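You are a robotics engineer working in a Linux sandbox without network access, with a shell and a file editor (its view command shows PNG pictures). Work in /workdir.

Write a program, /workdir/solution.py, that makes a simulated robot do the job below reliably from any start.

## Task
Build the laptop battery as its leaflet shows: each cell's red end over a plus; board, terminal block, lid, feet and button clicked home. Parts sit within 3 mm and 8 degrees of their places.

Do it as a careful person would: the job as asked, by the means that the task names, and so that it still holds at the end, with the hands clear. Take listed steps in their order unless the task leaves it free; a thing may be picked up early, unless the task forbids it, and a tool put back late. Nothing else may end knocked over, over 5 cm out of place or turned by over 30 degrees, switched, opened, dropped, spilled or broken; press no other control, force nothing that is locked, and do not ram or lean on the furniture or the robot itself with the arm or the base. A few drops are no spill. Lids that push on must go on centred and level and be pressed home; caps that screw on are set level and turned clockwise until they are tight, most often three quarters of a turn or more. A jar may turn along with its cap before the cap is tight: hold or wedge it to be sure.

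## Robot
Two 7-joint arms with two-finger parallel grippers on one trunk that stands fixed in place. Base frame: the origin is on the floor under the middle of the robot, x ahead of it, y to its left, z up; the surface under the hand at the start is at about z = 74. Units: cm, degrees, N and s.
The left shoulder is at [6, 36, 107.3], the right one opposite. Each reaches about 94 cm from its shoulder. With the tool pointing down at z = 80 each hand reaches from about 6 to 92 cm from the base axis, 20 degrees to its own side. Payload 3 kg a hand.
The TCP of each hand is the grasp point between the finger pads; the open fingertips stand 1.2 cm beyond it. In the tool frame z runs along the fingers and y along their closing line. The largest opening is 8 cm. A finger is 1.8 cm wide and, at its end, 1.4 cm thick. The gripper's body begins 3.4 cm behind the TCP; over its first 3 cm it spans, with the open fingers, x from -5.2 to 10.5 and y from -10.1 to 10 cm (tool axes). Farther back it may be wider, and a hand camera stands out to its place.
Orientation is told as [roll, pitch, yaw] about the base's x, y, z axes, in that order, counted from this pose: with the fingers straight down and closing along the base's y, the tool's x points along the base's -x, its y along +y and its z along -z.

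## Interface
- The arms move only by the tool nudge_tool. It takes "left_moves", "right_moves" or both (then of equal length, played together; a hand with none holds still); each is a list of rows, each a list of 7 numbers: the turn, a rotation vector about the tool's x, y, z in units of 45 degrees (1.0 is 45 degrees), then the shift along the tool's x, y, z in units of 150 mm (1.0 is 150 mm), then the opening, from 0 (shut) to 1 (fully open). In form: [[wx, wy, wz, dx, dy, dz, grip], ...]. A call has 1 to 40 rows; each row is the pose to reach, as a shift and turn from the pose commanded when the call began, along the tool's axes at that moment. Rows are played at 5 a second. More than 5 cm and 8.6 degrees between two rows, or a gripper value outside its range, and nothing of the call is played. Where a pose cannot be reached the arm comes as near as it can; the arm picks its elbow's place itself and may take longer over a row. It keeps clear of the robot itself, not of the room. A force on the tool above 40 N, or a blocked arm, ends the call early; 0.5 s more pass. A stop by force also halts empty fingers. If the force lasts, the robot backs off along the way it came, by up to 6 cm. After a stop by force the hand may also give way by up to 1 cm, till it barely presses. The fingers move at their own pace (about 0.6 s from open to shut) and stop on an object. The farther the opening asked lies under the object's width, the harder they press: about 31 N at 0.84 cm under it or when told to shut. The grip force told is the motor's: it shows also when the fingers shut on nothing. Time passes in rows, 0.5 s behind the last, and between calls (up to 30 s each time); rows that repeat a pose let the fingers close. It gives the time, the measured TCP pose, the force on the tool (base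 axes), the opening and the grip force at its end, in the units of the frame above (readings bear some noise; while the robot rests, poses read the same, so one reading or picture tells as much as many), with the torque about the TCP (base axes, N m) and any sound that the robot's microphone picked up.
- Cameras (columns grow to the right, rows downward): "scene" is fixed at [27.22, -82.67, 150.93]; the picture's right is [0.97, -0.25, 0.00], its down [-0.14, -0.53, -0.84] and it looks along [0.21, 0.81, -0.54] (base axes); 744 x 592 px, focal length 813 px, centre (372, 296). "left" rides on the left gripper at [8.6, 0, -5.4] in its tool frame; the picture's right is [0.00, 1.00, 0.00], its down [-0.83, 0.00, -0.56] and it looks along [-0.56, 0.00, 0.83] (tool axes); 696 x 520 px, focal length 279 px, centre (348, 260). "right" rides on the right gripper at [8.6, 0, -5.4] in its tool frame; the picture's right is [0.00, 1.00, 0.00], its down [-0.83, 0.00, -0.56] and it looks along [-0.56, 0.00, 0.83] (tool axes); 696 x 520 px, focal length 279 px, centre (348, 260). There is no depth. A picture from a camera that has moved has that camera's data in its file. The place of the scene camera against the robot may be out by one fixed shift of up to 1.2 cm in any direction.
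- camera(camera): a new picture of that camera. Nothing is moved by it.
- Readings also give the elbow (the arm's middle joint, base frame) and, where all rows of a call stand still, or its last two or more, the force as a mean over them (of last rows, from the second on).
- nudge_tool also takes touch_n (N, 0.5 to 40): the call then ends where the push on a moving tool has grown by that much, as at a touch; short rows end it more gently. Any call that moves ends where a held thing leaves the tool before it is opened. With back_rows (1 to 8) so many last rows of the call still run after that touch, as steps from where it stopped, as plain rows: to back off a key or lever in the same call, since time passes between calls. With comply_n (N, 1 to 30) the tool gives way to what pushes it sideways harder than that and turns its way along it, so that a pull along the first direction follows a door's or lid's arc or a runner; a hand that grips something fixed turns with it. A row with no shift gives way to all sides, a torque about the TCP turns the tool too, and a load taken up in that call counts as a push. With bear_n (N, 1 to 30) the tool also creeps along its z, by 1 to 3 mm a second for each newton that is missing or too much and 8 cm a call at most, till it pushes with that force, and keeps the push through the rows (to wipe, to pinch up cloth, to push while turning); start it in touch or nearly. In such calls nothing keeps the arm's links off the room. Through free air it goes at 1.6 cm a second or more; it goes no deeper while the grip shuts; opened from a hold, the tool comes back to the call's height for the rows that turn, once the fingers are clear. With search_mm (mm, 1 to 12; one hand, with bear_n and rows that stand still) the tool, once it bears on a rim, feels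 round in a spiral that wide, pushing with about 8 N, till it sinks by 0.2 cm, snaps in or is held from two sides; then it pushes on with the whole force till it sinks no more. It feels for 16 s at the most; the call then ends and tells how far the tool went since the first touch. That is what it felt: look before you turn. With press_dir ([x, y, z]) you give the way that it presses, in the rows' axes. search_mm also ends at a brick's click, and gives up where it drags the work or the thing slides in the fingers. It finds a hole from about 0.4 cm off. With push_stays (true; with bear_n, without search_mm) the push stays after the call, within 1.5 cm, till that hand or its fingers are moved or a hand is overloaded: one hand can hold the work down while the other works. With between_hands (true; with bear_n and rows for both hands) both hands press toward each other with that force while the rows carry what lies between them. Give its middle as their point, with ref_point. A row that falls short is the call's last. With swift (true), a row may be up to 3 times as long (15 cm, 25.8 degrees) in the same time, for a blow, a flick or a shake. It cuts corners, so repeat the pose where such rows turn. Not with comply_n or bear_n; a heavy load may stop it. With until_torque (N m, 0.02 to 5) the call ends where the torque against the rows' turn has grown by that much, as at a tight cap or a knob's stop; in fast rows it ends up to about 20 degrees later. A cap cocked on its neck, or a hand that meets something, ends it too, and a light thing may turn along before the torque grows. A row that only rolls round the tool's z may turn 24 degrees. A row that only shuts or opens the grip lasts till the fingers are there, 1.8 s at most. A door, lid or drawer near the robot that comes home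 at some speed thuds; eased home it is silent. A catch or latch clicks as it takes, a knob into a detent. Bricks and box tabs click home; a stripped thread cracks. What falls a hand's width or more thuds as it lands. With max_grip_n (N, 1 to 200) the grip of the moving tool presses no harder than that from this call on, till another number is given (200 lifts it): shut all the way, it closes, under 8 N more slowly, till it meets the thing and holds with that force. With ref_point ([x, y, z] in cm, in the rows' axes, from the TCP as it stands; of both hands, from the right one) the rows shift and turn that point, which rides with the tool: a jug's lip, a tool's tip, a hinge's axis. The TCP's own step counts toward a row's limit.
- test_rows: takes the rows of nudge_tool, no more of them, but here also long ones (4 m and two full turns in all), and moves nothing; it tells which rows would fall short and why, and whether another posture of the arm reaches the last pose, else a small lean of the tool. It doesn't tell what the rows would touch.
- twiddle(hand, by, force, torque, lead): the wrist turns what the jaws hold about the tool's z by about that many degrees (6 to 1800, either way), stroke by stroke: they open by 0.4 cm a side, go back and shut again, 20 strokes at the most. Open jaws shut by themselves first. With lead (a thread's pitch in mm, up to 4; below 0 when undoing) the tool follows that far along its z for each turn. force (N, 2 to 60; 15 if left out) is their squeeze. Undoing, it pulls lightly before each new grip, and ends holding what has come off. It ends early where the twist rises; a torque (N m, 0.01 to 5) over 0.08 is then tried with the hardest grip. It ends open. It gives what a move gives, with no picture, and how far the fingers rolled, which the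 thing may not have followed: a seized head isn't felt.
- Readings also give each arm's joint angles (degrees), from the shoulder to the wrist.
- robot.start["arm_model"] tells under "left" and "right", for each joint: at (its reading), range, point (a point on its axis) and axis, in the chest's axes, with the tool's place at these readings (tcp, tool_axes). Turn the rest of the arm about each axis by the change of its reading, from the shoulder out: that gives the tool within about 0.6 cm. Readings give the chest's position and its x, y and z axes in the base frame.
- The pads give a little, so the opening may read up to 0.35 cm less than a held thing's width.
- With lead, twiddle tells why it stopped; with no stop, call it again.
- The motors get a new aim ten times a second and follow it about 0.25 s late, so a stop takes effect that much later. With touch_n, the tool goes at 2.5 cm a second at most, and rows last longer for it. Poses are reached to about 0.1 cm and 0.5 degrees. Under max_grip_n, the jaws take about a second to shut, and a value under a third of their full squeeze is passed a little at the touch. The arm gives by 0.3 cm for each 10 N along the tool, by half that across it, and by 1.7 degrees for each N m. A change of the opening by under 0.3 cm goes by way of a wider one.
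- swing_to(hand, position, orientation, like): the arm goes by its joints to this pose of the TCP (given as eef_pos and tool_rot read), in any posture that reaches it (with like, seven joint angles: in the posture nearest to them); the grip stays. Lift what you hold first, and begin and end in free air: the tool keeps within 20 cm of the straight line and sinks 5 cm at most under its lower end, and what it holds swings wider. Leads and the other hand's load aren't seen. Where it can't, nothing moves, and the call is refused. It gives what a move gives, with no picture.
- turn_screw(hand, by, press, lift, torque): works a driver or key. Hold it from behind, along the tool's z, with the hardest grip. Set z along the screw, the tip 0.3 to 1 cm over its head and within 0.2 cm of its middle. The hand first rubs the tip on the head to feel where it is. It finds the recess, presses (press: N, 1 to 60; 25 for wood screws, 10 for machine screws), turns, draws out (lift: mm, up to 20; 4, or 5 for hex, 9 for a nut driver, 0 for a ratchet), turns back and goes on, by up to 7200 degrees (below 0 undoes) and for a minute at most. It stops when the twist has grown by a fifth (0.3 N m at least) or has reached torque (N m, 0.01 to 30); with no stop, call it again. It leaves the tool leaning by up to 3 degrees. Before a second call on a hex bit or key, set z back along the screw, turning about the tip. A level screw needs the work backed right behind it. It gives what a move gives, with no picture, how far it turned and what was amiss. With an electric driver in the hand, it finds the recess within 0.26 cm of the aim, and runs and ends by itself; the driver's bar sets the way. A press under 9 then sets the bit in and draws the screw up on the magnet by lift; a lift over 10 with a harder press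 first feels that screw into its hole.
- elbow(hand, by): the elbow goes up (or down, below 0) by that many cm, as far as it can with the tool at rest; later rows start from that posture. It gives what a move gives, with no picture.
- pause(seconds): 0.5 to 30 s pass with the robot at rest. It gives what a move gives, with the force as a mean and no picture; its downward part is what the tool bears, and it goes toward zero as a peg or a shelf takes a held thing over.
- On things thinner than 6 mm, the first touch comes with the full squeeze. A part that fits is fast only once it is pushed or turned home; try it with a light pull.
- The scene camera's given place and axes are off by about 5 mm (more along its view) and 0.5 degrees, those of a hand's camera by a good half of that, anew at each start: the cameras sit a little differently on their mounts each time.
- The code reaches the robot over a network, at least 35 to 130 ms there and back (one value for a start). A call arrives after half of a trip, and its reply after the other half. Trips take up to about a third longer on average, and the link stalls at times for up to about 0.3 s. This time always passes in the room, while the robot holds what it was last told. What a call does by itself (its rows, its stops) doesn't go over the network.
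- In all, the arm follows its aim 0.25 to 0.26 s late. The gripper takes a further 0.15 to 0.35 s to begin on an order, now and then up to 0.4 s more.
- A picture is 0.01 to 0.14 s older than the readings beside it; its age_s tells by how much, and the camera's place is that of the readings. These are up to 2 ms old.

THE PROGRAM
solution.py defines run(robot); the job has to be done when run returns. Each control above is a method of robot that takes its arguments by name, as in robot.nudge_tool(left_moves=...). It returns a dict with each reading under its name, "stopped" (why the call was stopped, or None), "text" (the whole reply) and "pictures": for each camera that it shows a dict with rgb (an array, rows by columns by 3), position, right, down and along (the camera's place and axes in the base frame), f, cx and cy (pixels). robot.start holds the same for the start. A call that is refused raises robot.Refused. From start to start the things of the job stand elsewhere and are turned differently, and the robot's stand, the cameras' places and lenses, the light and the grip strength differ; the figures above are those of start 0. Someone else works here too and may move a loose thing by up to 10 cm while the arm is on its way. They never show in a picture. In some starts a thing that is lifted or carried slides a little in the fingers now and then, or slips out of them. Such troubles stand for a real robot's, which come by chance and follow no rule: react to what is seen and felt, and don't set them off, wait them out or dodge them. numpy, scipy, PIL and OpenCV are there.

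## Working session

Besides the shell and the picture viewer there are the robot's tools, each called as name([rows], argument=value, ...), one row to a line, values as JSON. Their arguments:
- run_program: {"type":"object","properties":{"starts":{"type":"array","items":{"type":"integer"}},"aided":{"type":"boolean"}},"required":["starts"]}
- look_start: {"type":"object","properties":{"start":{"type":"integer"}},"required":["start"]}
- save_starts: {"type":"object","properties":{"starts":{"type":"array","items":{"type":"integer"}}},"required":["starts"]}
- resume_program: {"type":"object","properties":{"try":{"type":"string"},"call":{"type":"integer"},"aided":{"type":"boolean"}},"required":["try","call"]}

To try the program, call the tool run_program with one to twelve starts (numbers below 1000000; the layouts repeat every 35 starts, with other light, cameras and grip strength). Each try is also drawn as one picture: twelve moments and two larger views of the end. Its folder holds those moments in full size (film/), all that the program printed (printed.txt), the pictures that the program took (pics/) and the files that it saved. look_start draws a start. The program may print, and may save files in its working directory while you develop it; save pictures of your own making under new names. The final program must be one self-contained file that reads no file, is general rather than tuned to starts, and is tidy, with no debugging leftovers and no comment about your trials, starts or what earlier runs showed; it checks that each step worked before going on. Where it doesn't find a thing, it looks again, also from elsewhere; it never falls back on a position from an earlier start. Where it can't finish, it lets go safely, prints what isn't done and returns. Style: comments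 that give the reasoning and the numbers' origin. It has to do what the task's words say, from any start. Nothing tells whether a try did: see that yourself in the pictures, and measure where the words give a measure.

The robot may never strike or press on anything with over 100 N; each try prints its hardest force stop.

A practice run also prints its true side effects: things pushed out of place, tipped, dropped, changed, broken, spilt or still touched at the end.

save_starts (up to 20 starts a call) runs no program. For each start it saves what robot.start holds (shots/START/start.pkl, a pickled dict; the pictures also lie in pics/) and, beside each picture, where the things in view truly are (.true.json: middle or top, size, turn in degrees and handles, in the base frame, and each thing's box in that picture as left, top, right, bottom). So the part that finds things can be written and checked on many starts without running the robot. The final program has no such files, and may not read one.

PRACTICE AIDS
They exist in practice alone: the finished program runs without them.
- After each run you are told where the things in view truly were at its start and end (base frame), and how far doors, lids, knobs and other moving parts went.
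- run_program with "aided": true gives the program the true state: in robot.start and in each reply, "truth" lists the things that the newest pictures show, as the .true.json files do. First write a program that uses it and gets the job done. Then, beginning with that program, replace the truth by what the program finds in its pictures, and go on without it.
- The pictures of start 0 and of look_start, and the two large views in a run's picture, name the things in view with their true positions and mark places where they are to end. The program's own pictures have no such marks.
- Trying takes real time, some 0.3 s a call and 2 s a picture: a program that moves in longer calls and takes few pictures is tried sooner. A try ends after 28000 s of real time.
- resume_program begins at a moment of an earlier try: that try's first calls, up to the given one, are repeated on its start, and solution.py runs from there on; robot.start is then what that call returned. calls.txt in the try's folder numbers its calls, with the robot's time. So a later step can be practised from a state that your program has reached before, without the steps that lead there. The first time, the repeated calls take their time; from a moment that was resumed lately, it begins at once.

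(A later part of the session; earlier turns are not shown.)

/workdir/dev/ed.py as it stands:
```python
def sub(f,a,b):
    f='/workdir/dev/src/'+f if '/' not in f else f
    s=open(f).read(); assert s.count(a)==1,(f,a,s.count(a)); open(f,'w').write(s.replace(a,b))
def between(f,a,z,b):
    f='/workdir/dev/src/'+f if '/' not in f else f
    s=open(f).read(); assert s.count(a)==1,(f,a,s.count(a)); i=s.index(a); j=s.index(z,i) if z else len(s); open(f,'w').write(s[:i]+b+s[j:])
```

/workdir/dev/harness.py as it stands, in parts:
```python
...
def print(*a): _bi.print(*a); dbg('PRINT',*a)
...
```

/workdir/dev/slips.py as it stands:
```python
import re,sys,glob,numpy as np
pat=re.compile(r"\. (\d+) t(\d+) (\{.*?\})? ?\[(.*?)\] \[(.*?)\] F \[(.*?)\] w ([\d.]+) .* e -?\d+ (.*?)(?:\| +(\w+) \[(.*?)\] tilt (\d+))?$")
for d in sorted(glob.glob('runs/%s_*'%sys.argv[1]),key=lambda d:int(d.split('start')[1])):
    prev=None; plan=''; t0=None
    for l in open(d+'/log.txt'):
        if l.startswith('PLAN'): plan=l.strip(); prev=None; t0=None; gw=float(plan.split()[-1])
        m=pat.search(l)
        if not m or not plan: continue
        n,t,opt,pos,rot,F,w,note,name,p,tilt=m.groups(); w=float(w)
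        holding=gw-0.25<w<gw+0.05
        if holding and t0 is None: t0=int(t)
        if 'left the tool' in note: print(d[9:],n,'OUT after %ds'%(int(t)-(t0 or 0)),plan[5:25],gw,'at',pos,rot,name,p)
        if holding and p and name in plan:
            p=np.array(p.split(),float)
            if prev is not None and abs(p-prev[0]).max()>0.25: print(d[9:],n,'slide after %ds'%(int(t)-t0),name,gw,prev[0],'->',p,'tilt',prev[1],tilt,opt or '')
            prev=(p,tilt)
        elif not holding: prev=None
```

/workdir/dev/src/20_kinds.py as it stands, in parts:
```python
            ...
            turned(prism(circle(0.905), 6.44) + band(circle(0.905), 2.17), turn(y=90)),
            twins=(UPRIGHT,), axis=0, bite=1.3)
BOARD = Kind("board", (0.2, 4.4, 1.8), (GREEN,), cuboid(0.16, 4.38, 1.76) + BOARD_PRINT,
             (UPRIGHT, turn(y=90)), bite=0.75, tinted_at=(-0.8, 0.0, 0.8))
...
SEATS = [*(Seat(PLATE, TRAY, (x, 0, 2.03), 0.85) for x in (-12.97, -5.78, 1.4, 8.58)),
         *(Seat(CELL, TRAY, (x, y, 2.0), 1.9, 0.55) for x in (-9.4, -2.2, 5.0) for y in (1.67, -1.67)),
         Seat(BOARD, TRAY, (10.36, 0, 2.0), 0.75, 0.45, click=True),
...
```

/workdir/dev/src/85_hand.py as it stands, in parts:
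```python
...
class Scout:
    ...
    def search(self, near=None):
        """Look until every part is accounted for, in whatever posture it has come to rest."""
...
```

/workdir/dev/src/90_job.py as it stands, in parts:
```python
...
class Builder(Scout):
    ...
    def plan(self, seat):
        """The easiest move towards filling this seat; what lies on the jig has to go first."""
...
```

```bash
cd /workdir && export OMP_NUM_THREADS=1 && python dev/check.py 020; python dev/slips.py 020; for s in 39 44 36 68; do echo == $s; grep -E 'PLAN|EXAMINED|PRINT|left the tool' runs/020_start$s/log.txt | grep -v 'PRINT.*left the' | sed -E 's/ q \[[^]]*\] e -?[0-9]+//' | cut -c1-130 | head -36; done
```

```text
020_start36 seen 12 worst [0.2 1. ] own 0.15 snap 6 pop 0 thud 0 searches 1 boardtries 2 setbacks 5 ['REAL 1138 cpu 40']
020_start38 seen 12 worst [0.19 1.  ] own 0.22 snap 6 pop 0 thud 0 searches 0 boardtries 1 setbacks 1 ['REAL 927 cpu 21']
020_start39 seen 9 worst [0.14 1.  ] own 0.16 snap 0 pop 0 thud 0 searches 1 boardtries 0 setbacks 5 ['REAL 4101 cpu 389']
020_start40 seen 12 worst [0.15 1.  ] own 0.14 snap 6 pop 0 thud 0 searches 1 boardtries 1 setbacks 0 ['REAL 887 cpu 28']
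020_start41 seen 12 worst [0.14 0.  ] own 0.13 snap 6 pop 0 thud 0 searches 0 boardtries 1 setbacks 0 ['REAL 934 cpu 18']
020_start42 seen 12 worst [0.16 0.  ] own 0.14 snap 6 pop 0 thud 0 searches 1 boardtries 1 setbacks 0 ['REAL 833 cpu 17']
020_start44 seen 9 worst [0.16 1.  ] own 0.15 snap 0 pop 0 thud 2 searches 1 boardtries 0 setbacks 3 ['REAL 3358 cpu 325']
020_start47 seen 12 worst [0.13 1.  ] own 0.10 snap 6 pop 0 thud 0 searches 3 boardtries 1 setbacks 0 ['REAL 1007 cpu 20']
020_start48 seen 12 worst [0.15 0.  ] own 0.16 snap 6 pop 0 thud 0 searches 0 boardtries 8 setbacks 0 ['REAL 926 cpu 21']
020_start65 seen 12 worst [0.21 1.  ] own 0.17 snap 6 pop 0 thud 0 searches 2 boardtries 1 setbacks 1 ['REAL 896 cpu 20']
020_start67 seen 12 worst [0.21 1.  ] own 0.16 snap 6 pop 0 thud 0 searches 0 boardtries 1 setbacks 0 ['REAL 855 cpu 16']
020_start68 seen 12 worst [0.15 1.  ] own 0.14 snap 7 pop 1 thud 0 searches 3 boardtries 1 setbacks 2 ['REAL 916 cpu 24']
start36 187 OUT after 2s cell True 1.87 [62.3 1.8 at 62.3, 49.68, 79.82 0.1, -6.2, 93.1 None None
start36 272 OUT after 4s cell True 1.22 [  46 1.8 at 51.95, 9.27, 79.85 0.0, 0.1, -153.7 None None
start36 295 OUT after 3s cell True 0.36 [  49 1.8 at 49.3, 5.38, 79.88 0.0, 0.0, 176.4 None None
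start39 162 OUT after 4s cell True 4.56 [38.4 1.8 at 41.63, 39.37, 80.79 7.8, -6.8, 33.2 None None
start39 186 OUT after 2s cell True 4.75 [53.1 1.8 at 53.19, 33.39, 80.25 0.1, 7.0, 10.7 None None
start39 208 OUT after 2s cell True 3.93 [52.9 1.8 at 52.97, 33.24, 80.24 -0.1, 6.8, 11.3 None None
start39 269 OUT after 2s cell True 1.25 [  31 1.8 at 31.7, -1.82, 79.8 -0.1, 0.0, 123.7 None None
start39 294 OUT after 5s cell True 1.19 [  31 1.8 at 41.06, 10.3, 79.77 0.3, 0.0, -146.3 None None
start40 185 slide after 9s cell 1.8 [-0.1 -0.   0.7] -> [-0.  0.  1.] tilt 4 3 
start44 160 OUT after 6s cell True 1.19 [42.3 1.8 at 61.32, 29.72, 79.62 -0.5, 0.4, -83.2 None None
start44 258 OUT after 9s cell False 2.58 [49. 6.5 at 49.96, 11.32, 82.51 -13.4, -18.4, -102.0 None None
start44 337 OUT after 4s cell False 8.37 [56. 6.5 at 51.4, 12.0, 80.51 0.0, -0.2, 4.7 None None
start67 127 slide after 6s cell 1.8 [-0.   0.   0.8] -> [0.  0.1 1.1] tilt 0 1 
start68 130 OUT after 2s cell True 0.2 [  46. 1.8 at 46.64, 46.21, 79.56 -0.1, -0.3, -125.4 None None
start68 282 OUT after 5s cell False 6.16 [46. 1.8 at 45.88, 21.56, 80.88 13.1, -0.3, 11.7 None None
== 39
PLAN contact plate True 0.28 [ 38.81  32.11  76.19   0.1   -0.09   0.   -50.12] 0.48
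PLAN contact plate True 0.25 [ 40.78  -3.79  76.18   0.01  -0.07   0.   -76.29] 0.48
PLAN contact plate True 0.25 [ 28.72   0.09  76.18  -0.04   0.11   0.   -90.94] 0.48
PLAN contact plate True 0.25 [ 31.68   7.66  76.19  -0.04   0.02   0.   -95.61] 0.48
PLAN cell True 0.7 [61.72 23.1  75.73 -0.06  0.08  0.   36.02] 1.8
PLAN cell True 2.94 [ 70.58  41.56  75.69   0.     0.    -0.   -49.17] 1.8
PLAN cell True 4.56 [38.47 48.13 75.85 24.92 -2.07  0.   85.26] 1.8
  . 162 t276  [41.63, 39.37, 80.79] [7.8, -6.8, 33.2] F [-0.1, 1.2, 0.1] w 0.0 in row 9 (left hand): the held thing left the tool;
EXAMINED cell [34.05 51.1  74.88] 0.8 [34.03 51.08 74.88] [-0. -0.  1.] 0.77
PLAN cell True 4.75 [53.17 33.41 76.05 -1.3   6.89  0.   10.68] 1.8
  . 186 t312  [53.19, 33.39, 80.25] [0.1, 7.0, 10.7] F [-0.1, 0.5, 0.8] w 0.01 in row 5 (left hand): the held thing left the tool;
EXAMINED cell [52.07 33.18 74.85] 0.76 [52.04 33.17 74.85] [-0. -0.  1.] 0.75
PLAN cell True 3.93 [52.91 33.36 76.04 -1.46  6.78  0.   12.12] 1.8
  . 208 t339  [52.97, 33.24, 80.24] [-0.1, 6.8, 11.3] F [0.2, -0.6, 0.0] w 0.01 in row 2 (left hand): the held thing left the tool
EXAMINED cell [52.1  33.12 74.82] 0.81 [52.09 33.14 74.88] [-0. -0.  1.] 0.73
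PLAN cell True 3.93 [52.97 33.32 76.08 -1.44  6.8   0.   11.94] 1.8
PLAN cell False 2.08 [  28.73   38.99   75.64   -1.26   24.97    0.   -176.99] 6.5
EXAMINED cell [31.55 -1.87 74.9 ] 0.0 [31.64 -1.86 74.82] [ 0. -0.  1.] 0.78
PLAN cell True 1.25 [  31.64   -1.86   75.66    0.02    0.01   -0.   -236.66] 1.8
  . 269 t442  [31.7, -1.82, 79.8] [-0.1, 0.0, 123.7] F [0.2, -0.3, 0.2] w 0.01 in row 1 (left hand): the held thing left the tool;
EXAMINED cell [31.7  -1.88 74.87] 0.76 [31.71 -1.89 74.86] [ 0. -0.  1.] 0.71
PLAN cell True 1.19 [  31.71   -1.89   75.7     0.03    0.02   -0.   -237.22] 1.8
  . 294 t481  [41.06, 10.3, 79.77] [0.3, 0.0, -146.3] F [0.0, -0.1, 0.1] w 0.0 in row 14 (left hand): the held thing left the tool
PLAN cell False 3.9 [  29.14   22.53   75.89    3.44   14.6    -0.   -103.32] 1.8
EXAMINED cell [31.54 -1.83 74.85] 0.0 [31.59 -1.81 74.85] [0. 0. 1.] 0.76
PLAN cell True 0.04 [  31.59   -1.81   75.69   -0.02    0.01    0.   -103.71] 1.8
PLAN cell False 15.91 [ 33.69  50.05  76.19  42.54   9.89  -0.   -94.09] 1.8
EXAMINED cell [34.62 -1.82 74.88] 0.0 [34.73 -1.31 74.88] [-0. -0.  1.] 0.77
PLAN cell False 0.0 [  34.73   -1.31   75.52    0.03   -0.03    0.   -217.07] 6.5
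EXAMINED cell [36.12 -6.41 74.85] 0.0 [36.11 -6.36 74.87] [ 0. -0.  1.] 0.79
PLAN cell True 1.59 [  36.11   -6.36   75.71    0.01    0.     -0.   -246.49] 1.8
EXAMINED cell [47.03 18.87 77.74] 0.69
EXAMINED cell [46.88 17.33 77.2 ] 0.43
EXAMINED cell [49.97 18.71 78.07] 0.36
EXAMINED cell [46.78 19.85 77.89] 0.38
EXAMINED cell [46.78 18.82 77.83] 0.38
== 44
PLAN contact plate True 0.0 [69.72 47.81 76.62  2.43 -0.19  0.   -0.54] 0.48
PLAN contact plate True 0.25 [ 60.02  -4.58  76.22  -0.09   0.04   0.   -35.15] 0.48
PLAN contact plate True 0.36 [  56.01    8.61   76.23    0.01    0.     -0.   -121.4 ] 0.48
PLAN contact plate True 0.25 [  48.18   35.38   76.23   -0.     -0.01    0.   -121.53] 0.48
PLAN cell True 0.62 [  65.47   44.85   76.16    0.02   -0.04    0.   -159.71] 1.8
PLAN cell True 1.19 [42.35 25.89 75.76 -0.    0.    0.   65.87] 1.8
  . 160 t272  [61.32, 29.72, 79.62] [-0.5, 0.4, -83.2] F [0.2, 0.5, 0.6] w 0.0 in row 22 (left hand): the held thing left the tool
EXAMINED cell [56.46 27.85 74.88] 0.78 [56.47 27.84 74.91] [-0.  0.  1.] 0.76
PLAN cell True 1.23 [ 73.33  34.57  75.76   0.01   0.03  -0.   -18.73] 1.8
PLAN cell True 1.43 [ 48.67  42.52  75.76  -0.02  -0.03   0.   -26.07] 1.8
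PLAN cell True 3.29 [ 86.47  44.62  75.86  -6.84 -11.03   0.   -31.8 ] 1.8
PLAN cell False 2.58 [49.06 53.9  75.68 30.21 -6.94  0.   77.1 ] 6.5
  . 258 t444  [49.96, 11.32, 82.51] [-13.4, -18.4, -102.0] F [-0.5, -0.7, 0.5] w 0.0 in row 10 (left hand): the held thing left th
EXAMINED cell [61.82 23.79 78.18] 0.38
EXAMINED cell [61.77 24.79 78.07] 0.33
PLAN cell False 8.37 [56.47 27.84 76.6  -0.   -0.    0.   20.49] 6.5
  . 337 t542  [51.4, 12.0, 80.51] [0.0, -0.2, 4.7] F [-0.2, -0.7, 0.1] w 0.0 in row 9 (left hand): the held thing left the tool; t
EXAMINED cell [54.92 21.34 75.62] 0.76 [54.9  21.31 75.63] [ 0.1  -0.22  0.97] 0.77
EXAMINED cell [63.5  27.11 77.68] 0.26
EXAMINED cell [61.88 23.5  77.3 ] 0.42
PLAN cell True 1.03 [ 55.29  20.56  76.47   0.     0.    -0.   -62.78] 1.8
EXAMINED cell [62.08 23.92 77.65] 0.63
EXAMINED cell [64.99 15.33 77.95] 0.44
EXAMINED cell [61.78 23.82 78.27] 0.39
EXAMINED cell [65.01 23.08 78.28] 0.33
EXAMINED cell [61.81 24.73 77.92] 0.35
EXAMINED cell [65.21 23.43 77.28] 0.39
EXAMINED cell [61.74 24.85 78.05] 0.37
EXAMINED cell [61.82 23.78 78.18] 0.39
EXAMINED cell [61.86 23.79 78.11] 0.41
EXAMINED cell [61.8  30.29 77.39] 0.48
EXAMINED cell [61.78 24.84 78.03] 0.33
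EXAMINED cell [65.9  24.19 77.27] 0.41
EXAMINED cell [61.84 23.06 77.85] 0.41
EXAMINED cell [65.15 23.44 77.58] 0.39
EXAMINED cell [61.82 24.73 77.88] 0.36
== 36
EXAMINED contact plate [61.39 37.09 75.56] 0.39 [61.58 36.86 75.43] [-0.09  0.02  1.  ] 0.58
PLAN contact plate True 0.08 [41.43  2.46 76.21  0.06 -0.02  0.   -5.53] 0.48
PLAN contact plate True 0.25 [ 42.43  33.26  76.26   0.07  -0.08   0.   -52.52] 0.48
PLAN contact plate True 0.25 [  53.98   -7.22   76.23   -0.01   -0.03    0.   -106.26] 0.48
PLAN contact plate True 0.33 [61.46 36.88 76.75 -0.96 -4.99  0.   14.64] 0.48
PLAN cell True 1.4 [ 84.06  36.08  75.71  -0.01  -0.     0.   -87.6 ] 1.8
PRINT Looking again, as the cell is no longer where it was.
EXAMINED cell [78.37 39.29 74.93] 0.69 [78.36 39.3  74.92] [-0.  0.  1.] 0.68
PLAN cell True 1.56 [ 78.36  39.3   75.76  -0.01  -0.02   0.   -41.61] 1.8
PLAN cell True 1.87 [62.32 49.63 75.82  7.04  0.39 -0.   93.15] 1.8
  . 187 t329  [62.3, 49.68, 79.82] [0.1, -6.2, 93.1] F [0.0, 1.5, -0.1] w 0.0 in row 5 (left hand): the held thing left the tool; 
EXAMINED cell [62.18 49.67 74.89] 0.75 [62.17 49.68 74.91] [-0.  0.  1.] 0.75
PLAN cell True 1.83 [62.17 49.63 75.82  6.96  0.11 -0.   90.94] 1.8
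PLAN cell True 1.9 [ 72.05  45.38  75.87  12.81   1.45  -0.   -83.52] 1.8
PLAN cell False 0.0 [  65.16   28.59   75.55   -0.01   -0.      0.   -163.63] 6.5
EXAMINED cell [46.02 -0.06 74.9 ] 0.0 [46.09 -0.04 74.87] [-0.  0.  1.] 0.73
PLAN cell True 1.22 [  46.09   -0.04   75.71   -0.     -0.      0.   -222.91] 1.8
  . 272 t486  [51.95, 9.27, 79.85] [0.0, 0.1, -153.7] F [0.6, -0.1, 0.0] w 0.0 in row 11 (left hand): the held thing left the tool
EXAMINED cell [49.18  4.91 74.87] 0.75 [49.18  4.94 74.89] [-0.  0.  1.] 0.7
PLAN cell True 0.36 [  49.18    4.94   75.73   -0.     -0.02    0.   -186.24] 1.8
  . 295 t514  [49.3, 5.38, 79.88] [0.0, 0.0, 176.4] F [0.2, -0.5, -0.3] w 0.01 in row 2 (left hand): the held thing left the tool;
EXAMINED cell [49.19  4.96 74.89] 0.74 [49.16  4.96 74.88] [ 0. -0.  1.] 0.68
PLAN cell True 0.27 [  49.16    4.96   75.72    0.      0.02   -0.   -186.1 ] 1.8
PLAN cell False 2.08 [ 42.73  49.04  75.7   24.37   5.56  -0.   102.85] 6.5
EXAMINED cell [43.17  0.05 75.08] 0.0 [43.21  0.11 74.87] [-0.  0.  1.] 0.73
PLAN cell True 0.37 [ 43.21   0.12  75.71  -0.01  -0.01   0.   -47.19] 1.8
PLAN cell False 3.25 [55.23 49.45 75.68 24.76 -3.53  0.   81.79] 6.5
EXAMINED cell [41.61 -0.01 74.9 ] 0.0 [41.73  0.05 74.9 ] [ 0. -0.  1.] 0.71
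PLAN cell True 1.44 [  41.73    0.05   75.74    0.      0.     -0.   -232.26] 1.8
PLAN board True 0.0 [ 46.19  10.53  76.71  -3.25  -2.04   0.   -89.92] 4.4
PRINT Looking again, as the board is not in the fingers.
EXAMINED board [58.71  5.26 76.05] 0.6 [58.74  5.25 76.03] [ 0.   -0.01  1.  ] 0.63
PLAN terminal block True 0.01 [ 70.36  -4.71  76.52  -0.04  -0.03   0.   -87.33] 3.6
PLAN lid True 5.92 [73.85 14.35 76.49  0.04 -0.13  0.    6.01] 2.62
PLAN foot True 0.0 [ 47.22  32.24  75.5   -0.     0.01   0.   -89.95] 1.6
PLAN foot True 0.04 [ 62.72 -10.55  75.52  -0.01  -0.     0.   -89.95] 1.6
== 68
PLAN contact plate True 0.02 [52.95 -1.95 76.2  -0.01 -0.01  0.    3.87] 0.48
PLAN contact plate True 0.25 [ 56.84  -8.86  76.17  -0.01   0.01   0.   -69.87] 0.48
PLAN contact plate True 0.25 [ 54.3    6.54  76.19  -0.    -0.     0.   -79.34] 0.48
PLAN contact plate True 0.25 [  47.53    7.51   76.17   -0.01   -0.01    0.   -164.05] 0.48
PLAN cell True 0.2 [  46.54   46.16   75.72   -0.05    0.04    0.   -125.54] 1.8
  . 130 t241  [46.64, 46.21, 79.56] [-0.1, -0.3, -125.4] F [0.6, 0.5, 0.2] w 0.02 in row 5 (left hand): the held thing left the to
EXAMINED cell [45.76 46.83 74.88] 0.71 [45.74 46.82 74.83] [0. 0. 1.] 0.71
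PLAN cell True 0.18 [  45.74   46.82   75.67   -0.04    0.03    0.   -124.87] 1.8
PLAN cell True 0.97 [73.17 37.56 75.7  -0.01  0.03  0.   12.18] 1.8
PLAN cell True 1.76 [  83.57   48.15   75.8     0.52   -6.89    0.   -175.71] 1.8
PLAN cell True 2.47 [53.7  38.03 75.94  0.    0.02 -0.   -5.65] 1.8
PLAN cell False 3.17 [ 65.6   54.48  75.51  -0.08   0.09   0.   113.69] 6.5
EXAMINED cell [49.58  2.02 74.85] 0.0 [49.61  2.08 74.87] [-0.  0.  1.] 0.68
PLAN cell True 0.39 [ 49.61   2.08  75.71  -0.01  -0.     0.   -58.77] 1.8
PLAN cell False 6.16 [46.76 53.1  75.84  9.11 11.92 -0.   52.55] 1.8
  . 282 t511  [45.88, 21.56, 80.88] [13.1, -0.3, 11.7] F [-0.8, -2.1, 0.1] w 0.02 in row 15 (left hand): the held thing left the t
EXAMINED cell [60.81 24.5  78.16] 0.28
EXAMINED cell [46.42 41.23 74.89] 0.74 [46.41 41.25 74.9 ] [0. 0. 1.] 0.71
PLAN cell True 0.34 [46.41 41.25 75.74 -0.    0.02  0.    0.54] 1.8
PLAN board True 0.03 [ 49.59  15.66  76.78   5.82  -0.54   0.   -94.98] 4.4
PLAN terminal block True 0.23 [ 64.95   0.48  76.5   -0.01   0.01   0.   -48.91] 3.6
PLAN lid True 5.26 [75.4  26.6  76.47  0.08 -0.11  0.    1.38] 2.62
PLAN foot True 0.0 [ 57.89   3.86  75.49  -0.01  -0.     0.   -89.91] 1.6
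PLAN foot True 0.17 [ 76.55   3.76  75.51  -0.02  -0.02   0.   -29.91] 1.6
PLAN button True 1.25 [ 57.23  20.14  75.78   0.02  -0.02   0.   -15.85] 2.0
PRINT The battery is built.
```

```bash
cd /workdir && export OMP_NUM_THREADS=1 && head -5 runs/020_start39/calls.txt; ls runs/020_start39; cat > dev/slides.py <<'E'
import re,sys,glob,numpy as np
pat=re.compile(r"\. (\d+) t(\d+) (\{.*?\})? ?\[(.*?)\] \[(.*?)\] F \[(.*?)\] w ([\d.]+) .* e -?\d+ (.*?)(?:\| +([\w ]+) \[(.*?)\] tilt (\d+))?$")
from collections import Counter
for d in sorted(sum([glob.glob('runs/%s_*'%r) for r in sys.argv[1:]],[])):
    first=None; plan=''; out=[]; picks=Counter(); done=False
    for l in open(d+'/log.txt'):
        if l.startswith('PLAN'): plan=l.strip(); first=None; gw=float(plan.split()[-1]); done=False; kind=re.match(r'PLAN (.*?) (True|False)',l).group(1)[-5:]; picks[kind]+=1
        m=pat.search(l)
        if not m or not plan or done: continue
        n,t,opt,pos,rot,F,w,note,name,p,tilt=m.groups(); w=float(w)
        holding=gw-0.25<w<gw+0.05
        if 'left the tool' in note: out.append('%s:OUT'%kind); done=True
        if holding and p and name.strip() in plan:
            p=np.array(p.split(),float)
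            if first is None: first=(p,int(tilt))
            elif opt and 'touch_n\': 4' in opt: done=True
            elif abs(p-first[0]).max()>0.21: out.append('%s:%s>%s'%(kind,first[0],p)); done=True
    if out: print(d[5:],sum(picks.values()),*out)
E
python dev/slides.py 012 013 014 015 016 017 018 019 020
```

```text
1 2.4 s nudge_tool
2 4.9 s nudge_tool
3 6.7 s nudge_tool
4 6.7 s camera
5 10.4 s nudge_tool
cal.npz
calls.txt
film
film.png
log.txt
pics
printed.txt
solution.py
views.jsonl
013_start1 21 lid:OUT
013_start17 8 plate:OUT
013_start5 22 cell:OUT cell:[ 0.1 -0.   0.9]>[0.1 0.  1.3] cell:[-0.   0.   0.8]>[-0.1  0.   1.1] cell:OUT lid:OUT lid:OUT lid:OUT
013_start6 22 cell:[-0.  -0.   0.7]>[ 0.1 -0.1  1. ] lid:OUT
013_start9 22 cell:OUT cell:OUT
015_start5 22 cell:[0.  0.  0.8]>[-0.  -0.   1.1] cell:OUT
015_start8 22 plate:OUT cell:OUT
016_start21 24 plate:[0.  0.  1.1]>[ 0.  -0.   1.4] cell:[-1.7 -0.1  0.8]>[-1.7 -0.   1.1]
016_start5 18 cell:OUT
017_start10 20 cell:[ 0.  -0.   0.7]>[0. 0. 1.]
017_start17 21 cell:OUT block:[ 0.3 -0.   1.3]>[ 0.7 -0.   2. ]
017_start22 19 plate:OUT
017_start29 13 lid:OUT
017_start8 22 cell:[ 0. -0.  1.]>[0.2 0.  1.3] cell:OUT
018_start10 20 cell:OUT
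018_start15 21 plate:OUT cell:OUT
018_start16 19 cell:OUT
018_start29 17 plate:OUT
019_start30 10 plate:[0.5 0.  1.2]>[ 0.6 -0.1  1.5]
019_start7 26 cell:OUT cell:OUT cell:OUT
020_start36 23 cell:OUT cell:OUT cell:OUT cell:[ 0.4 -0.1  0.7]>[ 0.4 -0.   1. ]
020_start39 18 cell:OUT cell:OUT cell:OUT cell:OUT cell:OUT
020_start40 18 cell:[-0.1  0.   0.7]>[-0.  0.  1.]
020_start44 12 cell:OUT cell:OUT cell:OUT
020_start67 19 cell:[0.  0.  0.8]>[0.  0.1 1.1]
020_start68 19 cell:OUT cell:OUT
```

```bash
cd /workdir && export OMP_NUM_THREADS=1 && cat > /tmp/e.py <<'E'
exec(open('/workdir/dev/ed.py').read())
sub('20_kinds.py','axis=0, bite=1.3)','axis=0, bite=1.72)')
sub('20_kinds.py','(x, y, 2.0), 1.9, 0.55)','(x, y, 2.0), 1.9, 0.95)')
E
python /tmp/e.py; cat > dev/short.py <<'E'


# ---- practice only: ends the try after the cells, or after two fruitless searches ----
class _Done(BaseException): pass
_step, _run0, _vain = Builder.step, run, []
def _sstep(self, seat):
    if not any(p.kind is seat.kind for p in self.bench.loose): _vain.append(1)
    if seat.kind is BOARD or len(_vain) > 1: raise _Done()
    return _step(self, seat)
Builder.step = _sstep
def run(robot):
    try: _run0(robot)
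    except _Done: print('cut short', len(_vain))
E
./mk dev/short.py
```

```text
(no output)
```

run_program(starts=[36,39,44,68], aided=true)

```text
start 36: the program ran to its end; ended at 712 s after 392 calls; force stops 0; side effects: none; picture: runs/021_start36/film.png
truly, at the start (base frame, cm): battery cell middle [84.0, 36.1, 74.9], turned 92.0 degrees; battery cell middle [42.7, 49.2, 74.9], turned -167.0 degrees; battery cell middle [65.1, 28.6, 74.9], turned 106.0 degrees; battery cell middle [72.1, 44.6, 74.9], turned -83.0 degrees; battery cell middle [62.3, 49.7, 74.9], turned 93.0 degrees; battery cell middle [55.3, 49.5, 74.9], turned -15.0 degrees; contact plate middle [54.0, -7.2, 74.9], turned -16.0 degrees; contact plate middle [41.4, 2.4, 74.9], turned -96.0 degrees; contact plate middle [42.4, 33.3, 74.9], turned -143.0 degrees; contact plate middle [61.6, 36.9, 75.5], turned 105.0 degrees; protection board middle [46.2, 10.5, 75.4], turned -90.0 degrees; terminal block middle [70.3, -4.7, 75.2], turned 93.0 degrees; battery lid middle [73.2, 20.5, 74.9], turned 96.0 degrees; battery foot middle [47.2, 32.3, 74.5], turned 133.0 degrees; battery foot middle [62.7, -10.5, 74.5], turned 139.0 degrees; release button middle [52.2, 21.2, 74.6], turned 43.0 degrees
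truly, at the end (base frame, cm): battery cell middle [60.5, 10.6, 76.0], turned -90.0 degrees; battery cell middle [57.0, 17.7, 76.0], turned -90.0 degrees; battery cell middle [60.4, 17.7, 76.0], turned -90.0 degrees; battery cell middle [57.0, 10.5, 76.0], turned -90.0 degrees; contact plate middle [58.7, 14.1, 76.0], turned -90.0 degrees; contact plate middle [58.8, 21.4, 76.0], turned -90.0 degrees; contact plate middle [58.7, 6.9, 76.0], turned 90.0 degrees; protection board middle [46.2, 10.5, 75.4], turned -90.0 degrees; terminal block middle [70.3, -4.7, 75.2], turned 93.0 degrees; battery lid middle [73.2, 20.5, 74.9], turned 96.0 degrees; battery foot middle [62.7, -10.5, 74.5], turned 139.0 degrees; release button middle [52.2, 21.2, 74.6], turned 43.0 degrees; battery shell middle [58.7, 15.5, 75.4], turned -90.0 degrees; slotted stand middle [46.2, 18.5, 74.6], turned -90.0 degrees; battery leaflet middle [89.5, 8.5, 87.3], turned -91.0 degrees; computer board middle [47.2, -28.0, 74.8], turned -92.0 degrees
Looking again, as the hand did not arrive (stopped in row 12 (left hand): the held thing left the tool; the commanded pose is now the measured one).
Looking again, as the hand did not arrive (stopped in row 9 (left hand): the held thing left the tool; the commanded pose is now the measured one).
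cut short 0

start 39: the program ran to its end; ended at 537 s after 308 calls; force stops 0; side effects: none; picture: runs/021_start39/film.png
truly, at the start (base frame, cm): battery cell middle [38.6, 50.0, 74.9], turned 85.0 degrees; battery cell middle [28.9, 22.5, 74.9], turned -103.0 degrees; battery cell middle [28.6, 39.0, 74.9], turned 93.0 degrees; battery cell middle [69.5, 42.8, 74.9], turned 131.0 degrees; battery cell middle [51.6, 33.1, 74.9], turned 11.0 degrees; battery cell middle [61.8, 23.1, 74.9], turned 36.0 degrees; contact plate middle [40.8, -3.8, 74.9], turned -166.0 degrees; contact plate middle [31.7, 7.6, 74.9], turned -5.0 degrees; contact plate middle [38.8, 32.1, 74.9], turned -140.0 degrees; contact plate middle [28.7, 0.1, 74.9], turned 179.0 degrees; protection board middle [38.0, 8.3, 75.4], turned -91.0 degrees; terminal block middle [60.5, 30.4, 75.2], turned -111.0 degrees; battery lid middle [60.1, 2.7, 74.9], turned 95.0 degrees; battery foot middle [55.2, 24.0, 74.5], turned -106.0 degrees; battery foot middle [47.8, -13.9, 74.5], turned 173.0 degrees; release button middle [53.5, -4.3, 74.6], turned -102.0 degrees
truly, at the end (base frame, cm): battery cell middle [47.1, 10.4, 76.0], turned -90.0 degrees; battery cell middle [50.5, 10.5, 76.0], turned -90.0 degrees; battery cell middle [47.0, 17.7, 76.0], turned -90.0 degrees; battery cell middle [50.5, 17.7, 76.0], turned -90.0 degrees; contact plate middle [48.8, 14.1, 76.0], turned -90.0 degrees; contact plate middle [48.7, 6.9, 76.0], turned 90.0 degrees; protection board middle [38.0, 8.3, 75.4], turned -91.0 degrees; battery lid middle [60.1, 2.7, 74.9], turned 95.0 degrees; battery foot middle [47.8, -13.9, 74.5], turned 173.0 degrees; release button middle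 [53.5, -4.3, 74.6], turned -102.0 degrees; battery shell middle [48.7, 15.5, 75.4], turned -90.0 degrees; slotted stand middle [38.1, 16.3, 74.6], turned -91.0 degrees; battery leaflet middle [78.8, 13.9, 87.3], turned -87.0 degrees; computer board middle [37.2, -28.0, 74.8], turned -92.0 degrees; top plate middle [54.2, -31.0, 74.6], turned -88.0 degrees; parts stand middle [46.2, -76.0, 74.7], turned -90.0 degrees
cut short 0

start 44: the program ran to its end; ended at 587 s after 347 calls; force stops 0; side effects: none; picture: runs/021_start44/film.png
truly, at the start (base frame, cm): battery cell middle [42.4, 25.9, 74.9], turned 66.0 degrees; battery cell middle [73.3, 34.6, 74.9], turned 161.0 degrees; battery cell middle [48.6, 42.5, 74.9], turned 154.0 degrees; battery cell middle [49.1, 54.0, 74.9], turned -13.0 degrees; battery cell middle [85.8, 45.0, 74.9], turned 148.0 degrees; battery cell middle [65.5, 44.8, 75.3], turned -160.0 degrees; contact plate middle [56.0, 8.6, 74.9], turned -31.0 degrees; contact plate middle [48.2, 35.4, 74.9], turned 148.0 degrees; contact plate middle [69.7, 47.9, 75.3], turned 89.0 degrees; contact plate middle [60.0, -4.6, 74.9], turned -125.0 degrees; protection board middle [51.2, 15.5, 75.4], turned -90.0 degrees; terminal block middle [55.1, 0.8, 75.2], turned -137.0 degrees; battery lid middle [77.9, 14.6, 74.9], turned -86.0 degrees; battery foot middle [71.1, 28.2, 74.5], turned -54.0 degrees; battery foot middle [65.3, -5.9, 74.5], turned 23.0 degrees; release button middle [46.0, 8.3, 74.6], turned -44.0 degrees
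truly, at the end (base frame, cm): battery cell middle [65.5, 22.8, 76.0], turned -90.0 degrees; battery cell middle [62.1, 15.5, 76.0], turned -90.0 degrees; battery cell middle [65.5, 15.6, 76.0], turned -90.0 degrees; battery cell middle [62.1, 22.7, 76.0], turned -90.0 degrees; contact plate middle [63.8, 19.1, 76.0], turned -90.0 degrees; contact plate middle [63.8, 11.9, 76.0], turned 90.0 degrees; protection board middle [51.2, 15.5, 75.4], turned -90.0 degrees; terminal block middle [55.1, 0.8, 75.2], turned -137.0 degrees; battery lid middle [77.9, 14.6, 74.9], turned -86.0 degrees; battery foot middle [65.3, -5.9, 74.5], turned 23.0 degrees; release button middle [46.0, 8.3, 74.6], turned -44.0 degrees; battery shell middle [63.7, 20.5, 75.4], turned -90.0 degrees; slotted stand middle [51.2, 23.5, 74.6], turned -90.0 degrees; cell rest middle [67.2, 44.7, 74.3], turned -90.0 degrees; battery leaflet middle [94.6, 18.2, 87.3], turned -93.0 degrees; computer board middle [52.2, -23.0, 74.8], turned -92.0 degrees
Looking again, as the hand did not arrive (stopped in row 1 (left hand): the held thing left the tool; the commanded pose is now the measured one).
Looking again, as the cell is not in the fingers.
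cut short 0

start 68: the program ran to its end; ended at 513 s after 301 calls; force stops 0; side effects: none; picture: runs/021_start68/film.png
truly, at the start (base frame, cm): battery cell middle [53.8, 38.0, 74.9], turned -6.0 degrees; battery cell middle [83.6, 48.1, 74.9], turned -176.0 degrees; battery cell middle [48.1, 55.1, 74.9], turned 52.0 degrees; battery cell middle [65.6, 54.4, 74.9], turned -137.0 degrees; battery cell middle [46.6, 46.1, 74.9], turned -126.0 degrees; battery cell middle [73.3, 37.5, 74.9], turned 13.0 degrees; contact plate middle [47.5, 7.5, 74.9], turned -74.0 degrees; contact plate middle [54.3, 6.5, 74.9], turned -170.0 degrees; contact plate middle [52.9, -2.0, 74.9], turned 94.0 degrees; contact plate middle [56.8, -8.9, 74.9], turned -160.0 degrees; protection board middle [49.5, 15.7, 75.4], turned -95.0 degrees; terminal block middle [64.9, 0.4, 75.2], turned -49.0 degrees; battery lid middle [75.6, 20.4, 74.9], turned -89.0 degrees; battery foot middle [76.6, 3.7, 74.5], turned 115.0 degrees; battery foot middle [57.9, 3.8, 74.5], turned 53.0 degrees; release button middle [57.2, 20.2, 74.6], turned -106.0 degrees
truly, at the end (base frame, cm): battery cell middle [65.5, 22.8, 76.0], turned -90.0 degrees; battery cell middle [62.0, 22.7, 76.0], turned -90.0 degrees; battery cell middle [62.0, 15.5, 76.0], turned -90.0 degrees; battery cell middle [65.5, 15.7, 76.0], turned -90.0 degrees; battery cell middle [65.4, 29.8, 76.0], turned -90.0 degrees; battery cell middle [62.1, 29.8, 76.0], turned -90.0 degrees; contact plate middle [63.8, 12.0, 76.0], turned -90.0 degrees; contact plate middle [63.8, 26.3, 76.0], turned -90.0 degrees; contact plate middle [63.8, 33.5, 76.0], turned 90.0 degrees; contact plate middle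 [63.8, 19.1, 76.0], turned -88.0 degrees; protection board middle [49.5, 15.7, 75.4], turned -95.0 degrees; terminal block middle [64.9, 0.4, 75.2], turned -49.0 degrees; battery lid middle [75.6, 20.4, 74.9], turned -89.0 degrees; battery foot middle [76.6, 3.7, 74.5], turned 115.0 degrees; battery foot middle [57.9, 3.8, 74.5], turned 53.0 degrees; release button middle [57.2, 20.2, 74.6], turned -106.0 degrees
Looking again, as the hand did not arrive (stopped in row 12 (left hand): the held thing left the tool; the commanded pose is now the measured one).
cut short 0
```

```bash
cd /workdir && export OMP_NUM_THREADS=1 && python dev/slides.py 021; python dev/slips.py 021; python dev/check.py 021; for s in 36 39 44 68; do echo == $s; grep -E 'PLAN cell|HELD cell|EXAMINED|LOWERED cell|SEARCHED|PRINT|left the tool' runs/021_start$s/log.txt | grep -v 'PRINT.*left the' | sed -E 's/ q \[[^]]*\] e -?[0-9]+//' | cut -c1-150 | head -40; done
```

```text
021_start36 15 plate:OUT cell:OUT
021_start44 13 plate:[-0.  -0.   1.3]>[-0.1  0.   1.6] cell:OUT cell:OUT
021_start68 12 cell:OUT
start36 107 OUT after 5s contact plate True 0 0.48 at 58.61, 14.23, 80.31 0.3, 0.4, 179.9 None None
start36 307 OUT after 4s cell True 0.37 [ 43. 1.8 at 56.34, 7.92, 79.44 0.1, 0.5, -80.2 None None
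start44 259 OUT after 2s cell True 1.81 [47.0 1.8 at 47.18, -2.33, 79.31 -0.1, 0.2, 58.6 None None
start44 312 OUT after 15s cell False 2.58 [49. 6.5 at 46.93, -2.42, 77.93 0.0, -31.0, -132.8 None None
start68 216 OUT after 5s cell False 3.17 [ 65 6.5 at 61.14, 39.93, 79.38 -0.1, 0.1, 35.8 None None
021_start36 seen 10 worst [0.14 0.  ] own 0.18 snap 0 pop 0 thud 0 searches 1 boardtries 0 setbacks 2 ['REAL 724 cpu 39']
021_start39 seen 10 worst [0.2 1. ] own 9.00 snap 0 pop 0 thud 0 searches 0 boardtries 0 setbacks 0 ['REAL 550 cpu 17']
021_start44 seen 10 worst [0.22 0.  ] own 9.00 snap 0 pop 0 thud 0 searches 2 boardtries 0 setbacks 2 ['REAL 588 cpu 17']
021_start68 seen 10 worst [0.19 2.  ] own 0.14 snap 0 pop 0 thud 0 searches 0 boardtries 0 setbacks 1 ['REAL 508 cpu 18']
== 36
EXAMINED contact plate [61.4  37.11 75.61] 0.42 [61.56 36.88 75.48] [-0.08 -0.    1.  ] 0.59
EXAMINED contact plate [41.42  2.5  74.91] 0.4 [41.41  2.44 74.9 ] [-0. -0.  1.] 0.58
SEARCHED -0.03 0
  . 107 t188  [58.61, 14.23, 80.31] [0.3, 0.4, 179.9] F [-0.5, 0.2, 0.7] w 0.0 in row 12 (left hand): the held thing left the tool; the commanded pose
EXAMINED contact plate [57.31  6.37 76.89] 0.6 [57.26  6.48 76.81] [0.05 0.02 1.  ] 0.67
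PLAN cell True 1.4 [ 84.1   36.09  75.3   -0.    -0.     0.   -87.41] 1.8
HELD cell [ 0.05 -0.    0.3 ] [-0.08  0.    0.14  0.01 -0.57 -0.13] 0.6 wide [-0.1   0.    0.15  0.01 -0.66 -0.1 ] 0.61
LOWERED cell -0.02 0
PLAN cell True 1.88 [62.36 49.69 75.39  7.04  0.41 -0.   93.33] 1.8
HELD cell [0.11 0.01 0.42] [-0.05 -0.01  0.05 -0.03 -0.61 -0.18] 0.64 wide [-0.07 -0.01  0.06 -0.03 -0.7  -0.2 ] 0.63
LOWERED cell -0.01 0
PLAN cell True 1.9 [ 72.08  45.44  75.47  12.84   1.44  -0.   -83.58] 1.8
HELD cell [-0.83 -0.01  0.24] [-0.01  0.01  0.07  0.07 -1.11 -0.24] 0.58 wide [-0.05  0.    0.1   0.06 -1.35 -0.22] 0.59
LOWERED cell -0.02 0
PLAN cell False 0.0 [  65.15   28.6    75.29    0.03    0.01   -0.   -163.66] 6.5
EXAMINED cell [46.07 -0.05 74.89] 0.0 [46.21  0.05 74.9 ] [-0.  0.  1.] 0.71
PLAN cell True 1.24 [  46.21    0.05   75.32   -0.01   -0.01    0.   -223.57] 1.8
HELD cell [0.09 0.01 0.26] [-0.07 -0.01  0.11  0.01 -0.51 -0.05] 0.66 wide [-0.09 -0.01  0.12  0.01 -0.63 -0.05] 0.66
LOWERED cell -0.0 0
PLAN cell False 2.08 [ 42.74  49.1   75.57  24.37   5.56  -0.   102.86] 6.5
EXAMINED cell [43.03 -0.05 74.88] 0.0 [43.07  0.03 74.89] [-0.  0.  1.] 0.73
PLAN cell True 0.37 [ 43.07   0.03  75.31  -0.02  -0.02   0.   -47.46] 1.8
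  . 307 t569  [56.34, 7.92, 79.44] [0.1, 0.5, -80.2] F [1.5, 0.3, -0.2] w 0.0 in row 9 (left hand): the held thing left the tool; the commanded pose i
EXAMINED cell [48.71  3.26 74.88] 0.73 [48.73  3.29 74.91] [-0.  0.  1.] 0.71
PLAN cell True 0.13 [ 48.73   3.29  75.33  -0.01  -0.     0.   -61.24] 1.8
HELD cell [ 0.1  -0.01  0.33] [-0.05  0.01  0.06 -0.   -0.94 -0.1 ] 0.63 wide [-0.06  0.01  0.07 -0.01 -0.97 -0.07] 0.63
LOWERED cell 0.01 0
PLAN cell False 3.25 [55.24 49.47 75.58 24.75 -3.53  0.   81.82] 6.5
EXAMINED cell [41.64  0.02 74.9 ] 0.0 [41.78  0.09 74.87] [ 0. -0.  1.] 0.73
PLAN cell True 1.42 [  41.78    0.09   75.29    0.      0.     -0.   -231.66] 1.8
HELD cell [0.08 0.   0.33] [-0.07 -0.    0.1   0.02 -0.78 -0.2 ] 0.62 wide [-0.09 -0.    0.12 -0.01 -0.9  -0.22] 0.64
LOWERED cell -0.01 0
PRINT cut short 0
== 39
PLAN cell True 0.7 [61.74 23.11 75.29 -0.03  0.04  0.   36.08] 1.8
HELD cell [ 0.04 -0.01  0.38] [-0.02  0.01  0.07  0.   -0.66  0.03] 0.67 wide [-0.04  0.01  0.08 -0.   -0.7   0.02] 0.68
LOWERED cell 0.02 0
PLAN cell True 2.94 [ 70.6   41.56  75.27  -0.    -0.     0.   -49.13] 1.8
HELD cell [ 1.72 -0.    0.35] [-0.02  0.    0.03  0.   -0.45 -0.01] 0.77 wide [-0.03  0.01  0.04  0.01 -0.48 -0.03] 0.76
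LOWERED cell 0.03 0
PLAN cell True 8.28 [53.17 33.4  76.04 -1.31  6.86  0.   10.82] 1.8
HELD cell [ 1.46 -0.02  1.47] [ 0.06  0.01 -0.01 -0.09  0.21  0.2 ] 0.73 wide [ 0.08  0.01  0.01 -0.04 -1.39  0.19] 0.75
LOWERED cell 0.03 0
PLAN cell False 2.08 [  28.69   38.98   75.49   -1.38   24.96    0.   -176.85] 6.5
EXAMINED cell [31.56 -1.87 74.87] 0.0 [31.63 -1.87 74.85] [ 0. -0.  1.] 0.77
PLAN cell True 1.24 [  31.63   -1.87   75.27    0.03    0.02   -0.   -236.48] 1.8
HELD cell [ 0.03 -0.01  0.36] [-0.02  0.01  0.07  0.   -0.79 -0.13] 0.69 wide [-0.03  0.01  0.08  0.   -0.81 -0.12] 0.69
LOWERED cell 0.04 0
PLAN cell False 7.26 [  29.02   22.53   75.9     3.44   14.6    -0.   -103.35] 1.8
EXAMINED cell [31.59 -1.86 74.87] 0.0 [31.65 -1.82 74.86] [0. 0. 1.] 0.75
PLAN cell True 0.04 [  31.65   -1.82   75.28   -0.01    0.      0.   -103.7 ] 1.8
HELD cell [ 0.01 -0.01  0.32] [-0.    0.01  0.05  0.   -0.67  0.11] 0.71 wide [-0.01  0.01  0.05  0.   -0.74  0.12] 0.72
LOWERED cell 0.03 0
PLAN cell False 8.76 [38.78 49.83 76.15 20.35 12.85 -0.   82.87] 1.8
EXAMINED cell [36.07 -6.29 74.9 ] 0.0 [36.01 -6.27 74.86] [-0.  0.  1.] 0.77
PLAN cell True 0.24 [36.01 -6.27 75.28 -0.   -0.03  0.   -4.65] 1.8
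HELD cell [-0.04 -0.01  0.34] [-0.05  0.01  0.09  0.   -0.66 -0.1 ] 0.71 wide [-0.06  0.    0.1  -0.   -0.75 -0.09] 0.72
LOWERED cell 0.05 0
PRINT cut short 0
== 44
SEARCHED -0.03 0
SEARCHED 0.13 0
PLAN cell True 1.2 [42.37 25.85 75.29 -0.1   0.05  0.   66.07] 1.8
HELD cell [-0.09  0.    0.36] [-0.03 -0.    0.03  0.   -0.54  0.27] 0.68 wide [-0.04 -0.    0.04  0.   -0.6   0.28] 0.68
LOWERED cell 0.03 0
PLAN cell True 1.25 [ 48.66  42.52  75.25  -0.01  -0.02   0.   -25.63] 1.8
HELD cell [0.04 0.01 0.38] [-0.07 -0.01  0.06  0.01 -0.53  0.11] 0.65 wide [-0.09 -0.01  0.07  0.   -0.57  0.12] 0.66
LOWERED cell 0.04 0
PLAN cell True 1.44 [ 73.33  34.59  75.31  -0.02  -0.05   0.   -18.94] 1.8
HELD cell [-0.    0.01  0.42] [-0.04 -0.01  0.04 -0.   -0.14  0.02] 0.65 wide [-0.05 -0.01  0.04 -0.   -0.14  0.07] 0.64
LOWERED cell 0.04 0
PLAN cell True 1.96 [  65.48   44.87   75.87   -0.03    0.07    0.   -159.56] 1.8
HELD cell [-0.    0.02  0.65] [-0.05 -0.02  0.08  0.01 -0.36  0.11] 0.67 wide [-0.06 -0.02  0.09  0.01 -0.38  0.12] 0.68
LOWERED cell 0.05 0
PLAN cell False 0.58 [ 85.8   45.08  75.36  -3.66  -5.93   0.   -31.68] 1.8
EXAMINED cell [47.04 -2.38 74.91] 0.0 [47.03 -2.36 74.86] [0. 0. 1.] 0.66
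PLAN cell True 1.81 [47.03 -2.36 75.28 -0.02  0.01  0.   58.28] 1.8
  . 259 t447  [47.18, -2.33, 79.31] [-0.1, 0.2, 58.6] F [-0.4, -0.7, -0.1] w 0.0 in row 1 (left hand): the held thing left the tool; the commanded pos
EXAMINED cell [47.27 -2.23 74.82] 0.75 [47.27 -2.24 74.87] [-0. -0.  1.] 0.66
PLAN cell True 1.09 [47.27 -2.24 75.29  0.03 -0.03  0.   51.06] 1.8
HELD cell [0.1  0.01 0.34] [-0.03 -0.01  0.06  0.   -0.72  0.23] 0.67 wide [-0.04 -0.01  0.06  0.   -0.78  0.23] 0.66
LOWERED cell 0.04 0
PLAN cell False 2.58 [49.   53.92 75.49 30.25 -6.76  0.   77.45] 6.5
  . 312 t534 {'touch_n': 2.0} [46.93, -2.42, 77.93] [0.0, -31.0, -132.8] F [-0.1, 0.0, -0.1] w 0.01 in row 18 (left hand): the held thing left the too
PRINT Looking again, as the cell is not in the fingers.
EXAMINED cell [47.   -2.4  74.86] 0.75 [47.   -2.39 74.87] [-0.  0.  1.] 0.66
PLAN cell True 1.17 [  47.     -2.39   75.29   -0.     -0.      0.   -222.54] 1.8
HELD cell [0.1  0.01 0.43] [-0.05 -0.01  0.04  0.   -0.62  0.12] 0.69 wide [-0.07 -0.01  0.05  0.   -0.71  0.15] 0.7
LOWERED cell 0.03 0
PRINT cut short 0
== 68
PLAN cell True 0.2 [  46.54   46.15   75.37   -0.07    0.05    0.   -125.54] 1.8
HELD cell [ 0.03 -0.02  0.37] [-0.03  0.02  0.05  0.   -0.63 -0.11] 0.59 wide [-0.04  0.02  0.06  0.   -0.73 -0.14] 0.59
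LOWERED cell -0.02 0
PLAN cell True 0.97 [73.16 37.57 75.31 -0.01  0.04  0.   12.39] 1.8
HELD cell [ 0.01 -0.    0.36] [-0.03  0.    0.09 -0.01 -0.76  0.07] 0.66 wide [-0.03 -0.    0.09 -0.01 -0.81  0.06] 0.67
LOWERED cell -0.01 0
PLAN cell True 1.97 [53.7  38.02 75.31  0.    0.01 -0.   -5.7 ] 1.8
HELD cell [ 0.05 -0.02  0.42] [-0.04  0.02  0.05  0.01 -0.48 -0.29] 0.63 wide [-0.04  0.02  0.05  0.01 -0.54 -0.28] 0.62
LOWERED cell -0.01 0
PLAN cell True 2.26 [  83.56   48.17   75.48    0.99  -12.88    0.   -175.6 ] 1.8
HELD cell [-0.11  0.    0.53] [ 0.05 -0.    0.04  0.1  -1.31 -0.35] 0.6 wide [ 0.05 -0.01  0.04  0.1  -1.41 -0.37] 0.61
LOWERED cell -0.01 0
PLAN cell False 3.17 [ 65.6   54.44  75.32  -0.07   0.08   0.   113.78] 6.5
  . 216 t373  [61.14, 39.93, 79.38] [-0.1, 0.1, 35.8] F [-0.3, -0.8, 0.7] w 0.0 in row 12 (left hand): the held thing left the tool; the commanded pos
EXAMINED cell [62.01 45.68 75.27] 0.76 [62.04 45.66 75.28] [0. 0. 1.] 0.73
PLAN cell True 3.65 [  62.04   45.66   76.04   -0.05    0.17    0.   -165.78] 1.8
HELD cell [-0.08 -0.02  0.77] [ 0.02  0.02 -0.   -0.01  0.82  0.02] 0.52 wide [ 0.05  0.01 -0.03 -0.    1.08 -0.01] 0.52
LOWERED cell 0.01 0
PLAN cell False 10.12 [48.11 54.98 76.12 15.49  8.75 -0.   63.51] 1.8
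EXAMINED cell [48.1   6.54 75.17] 0.0 [48.13  6.5  74.91] [-0.  0.  1.] 0.71
PLAN cell True 0.24 [48.13  6.5  75.33 -0.01 -0.06  0.   -6.38] 1.8
HELD cell [ 0.05 -0.    0.4 ] [-0.04  0.    0.04 -0.01 -0.87 -0.05] 0.67 wide [-0.04  0.01  0.04 -0.01 -0.93 -0.12] 0.66
LOWERED cell 0.02 0
PRINT cut short 0
```

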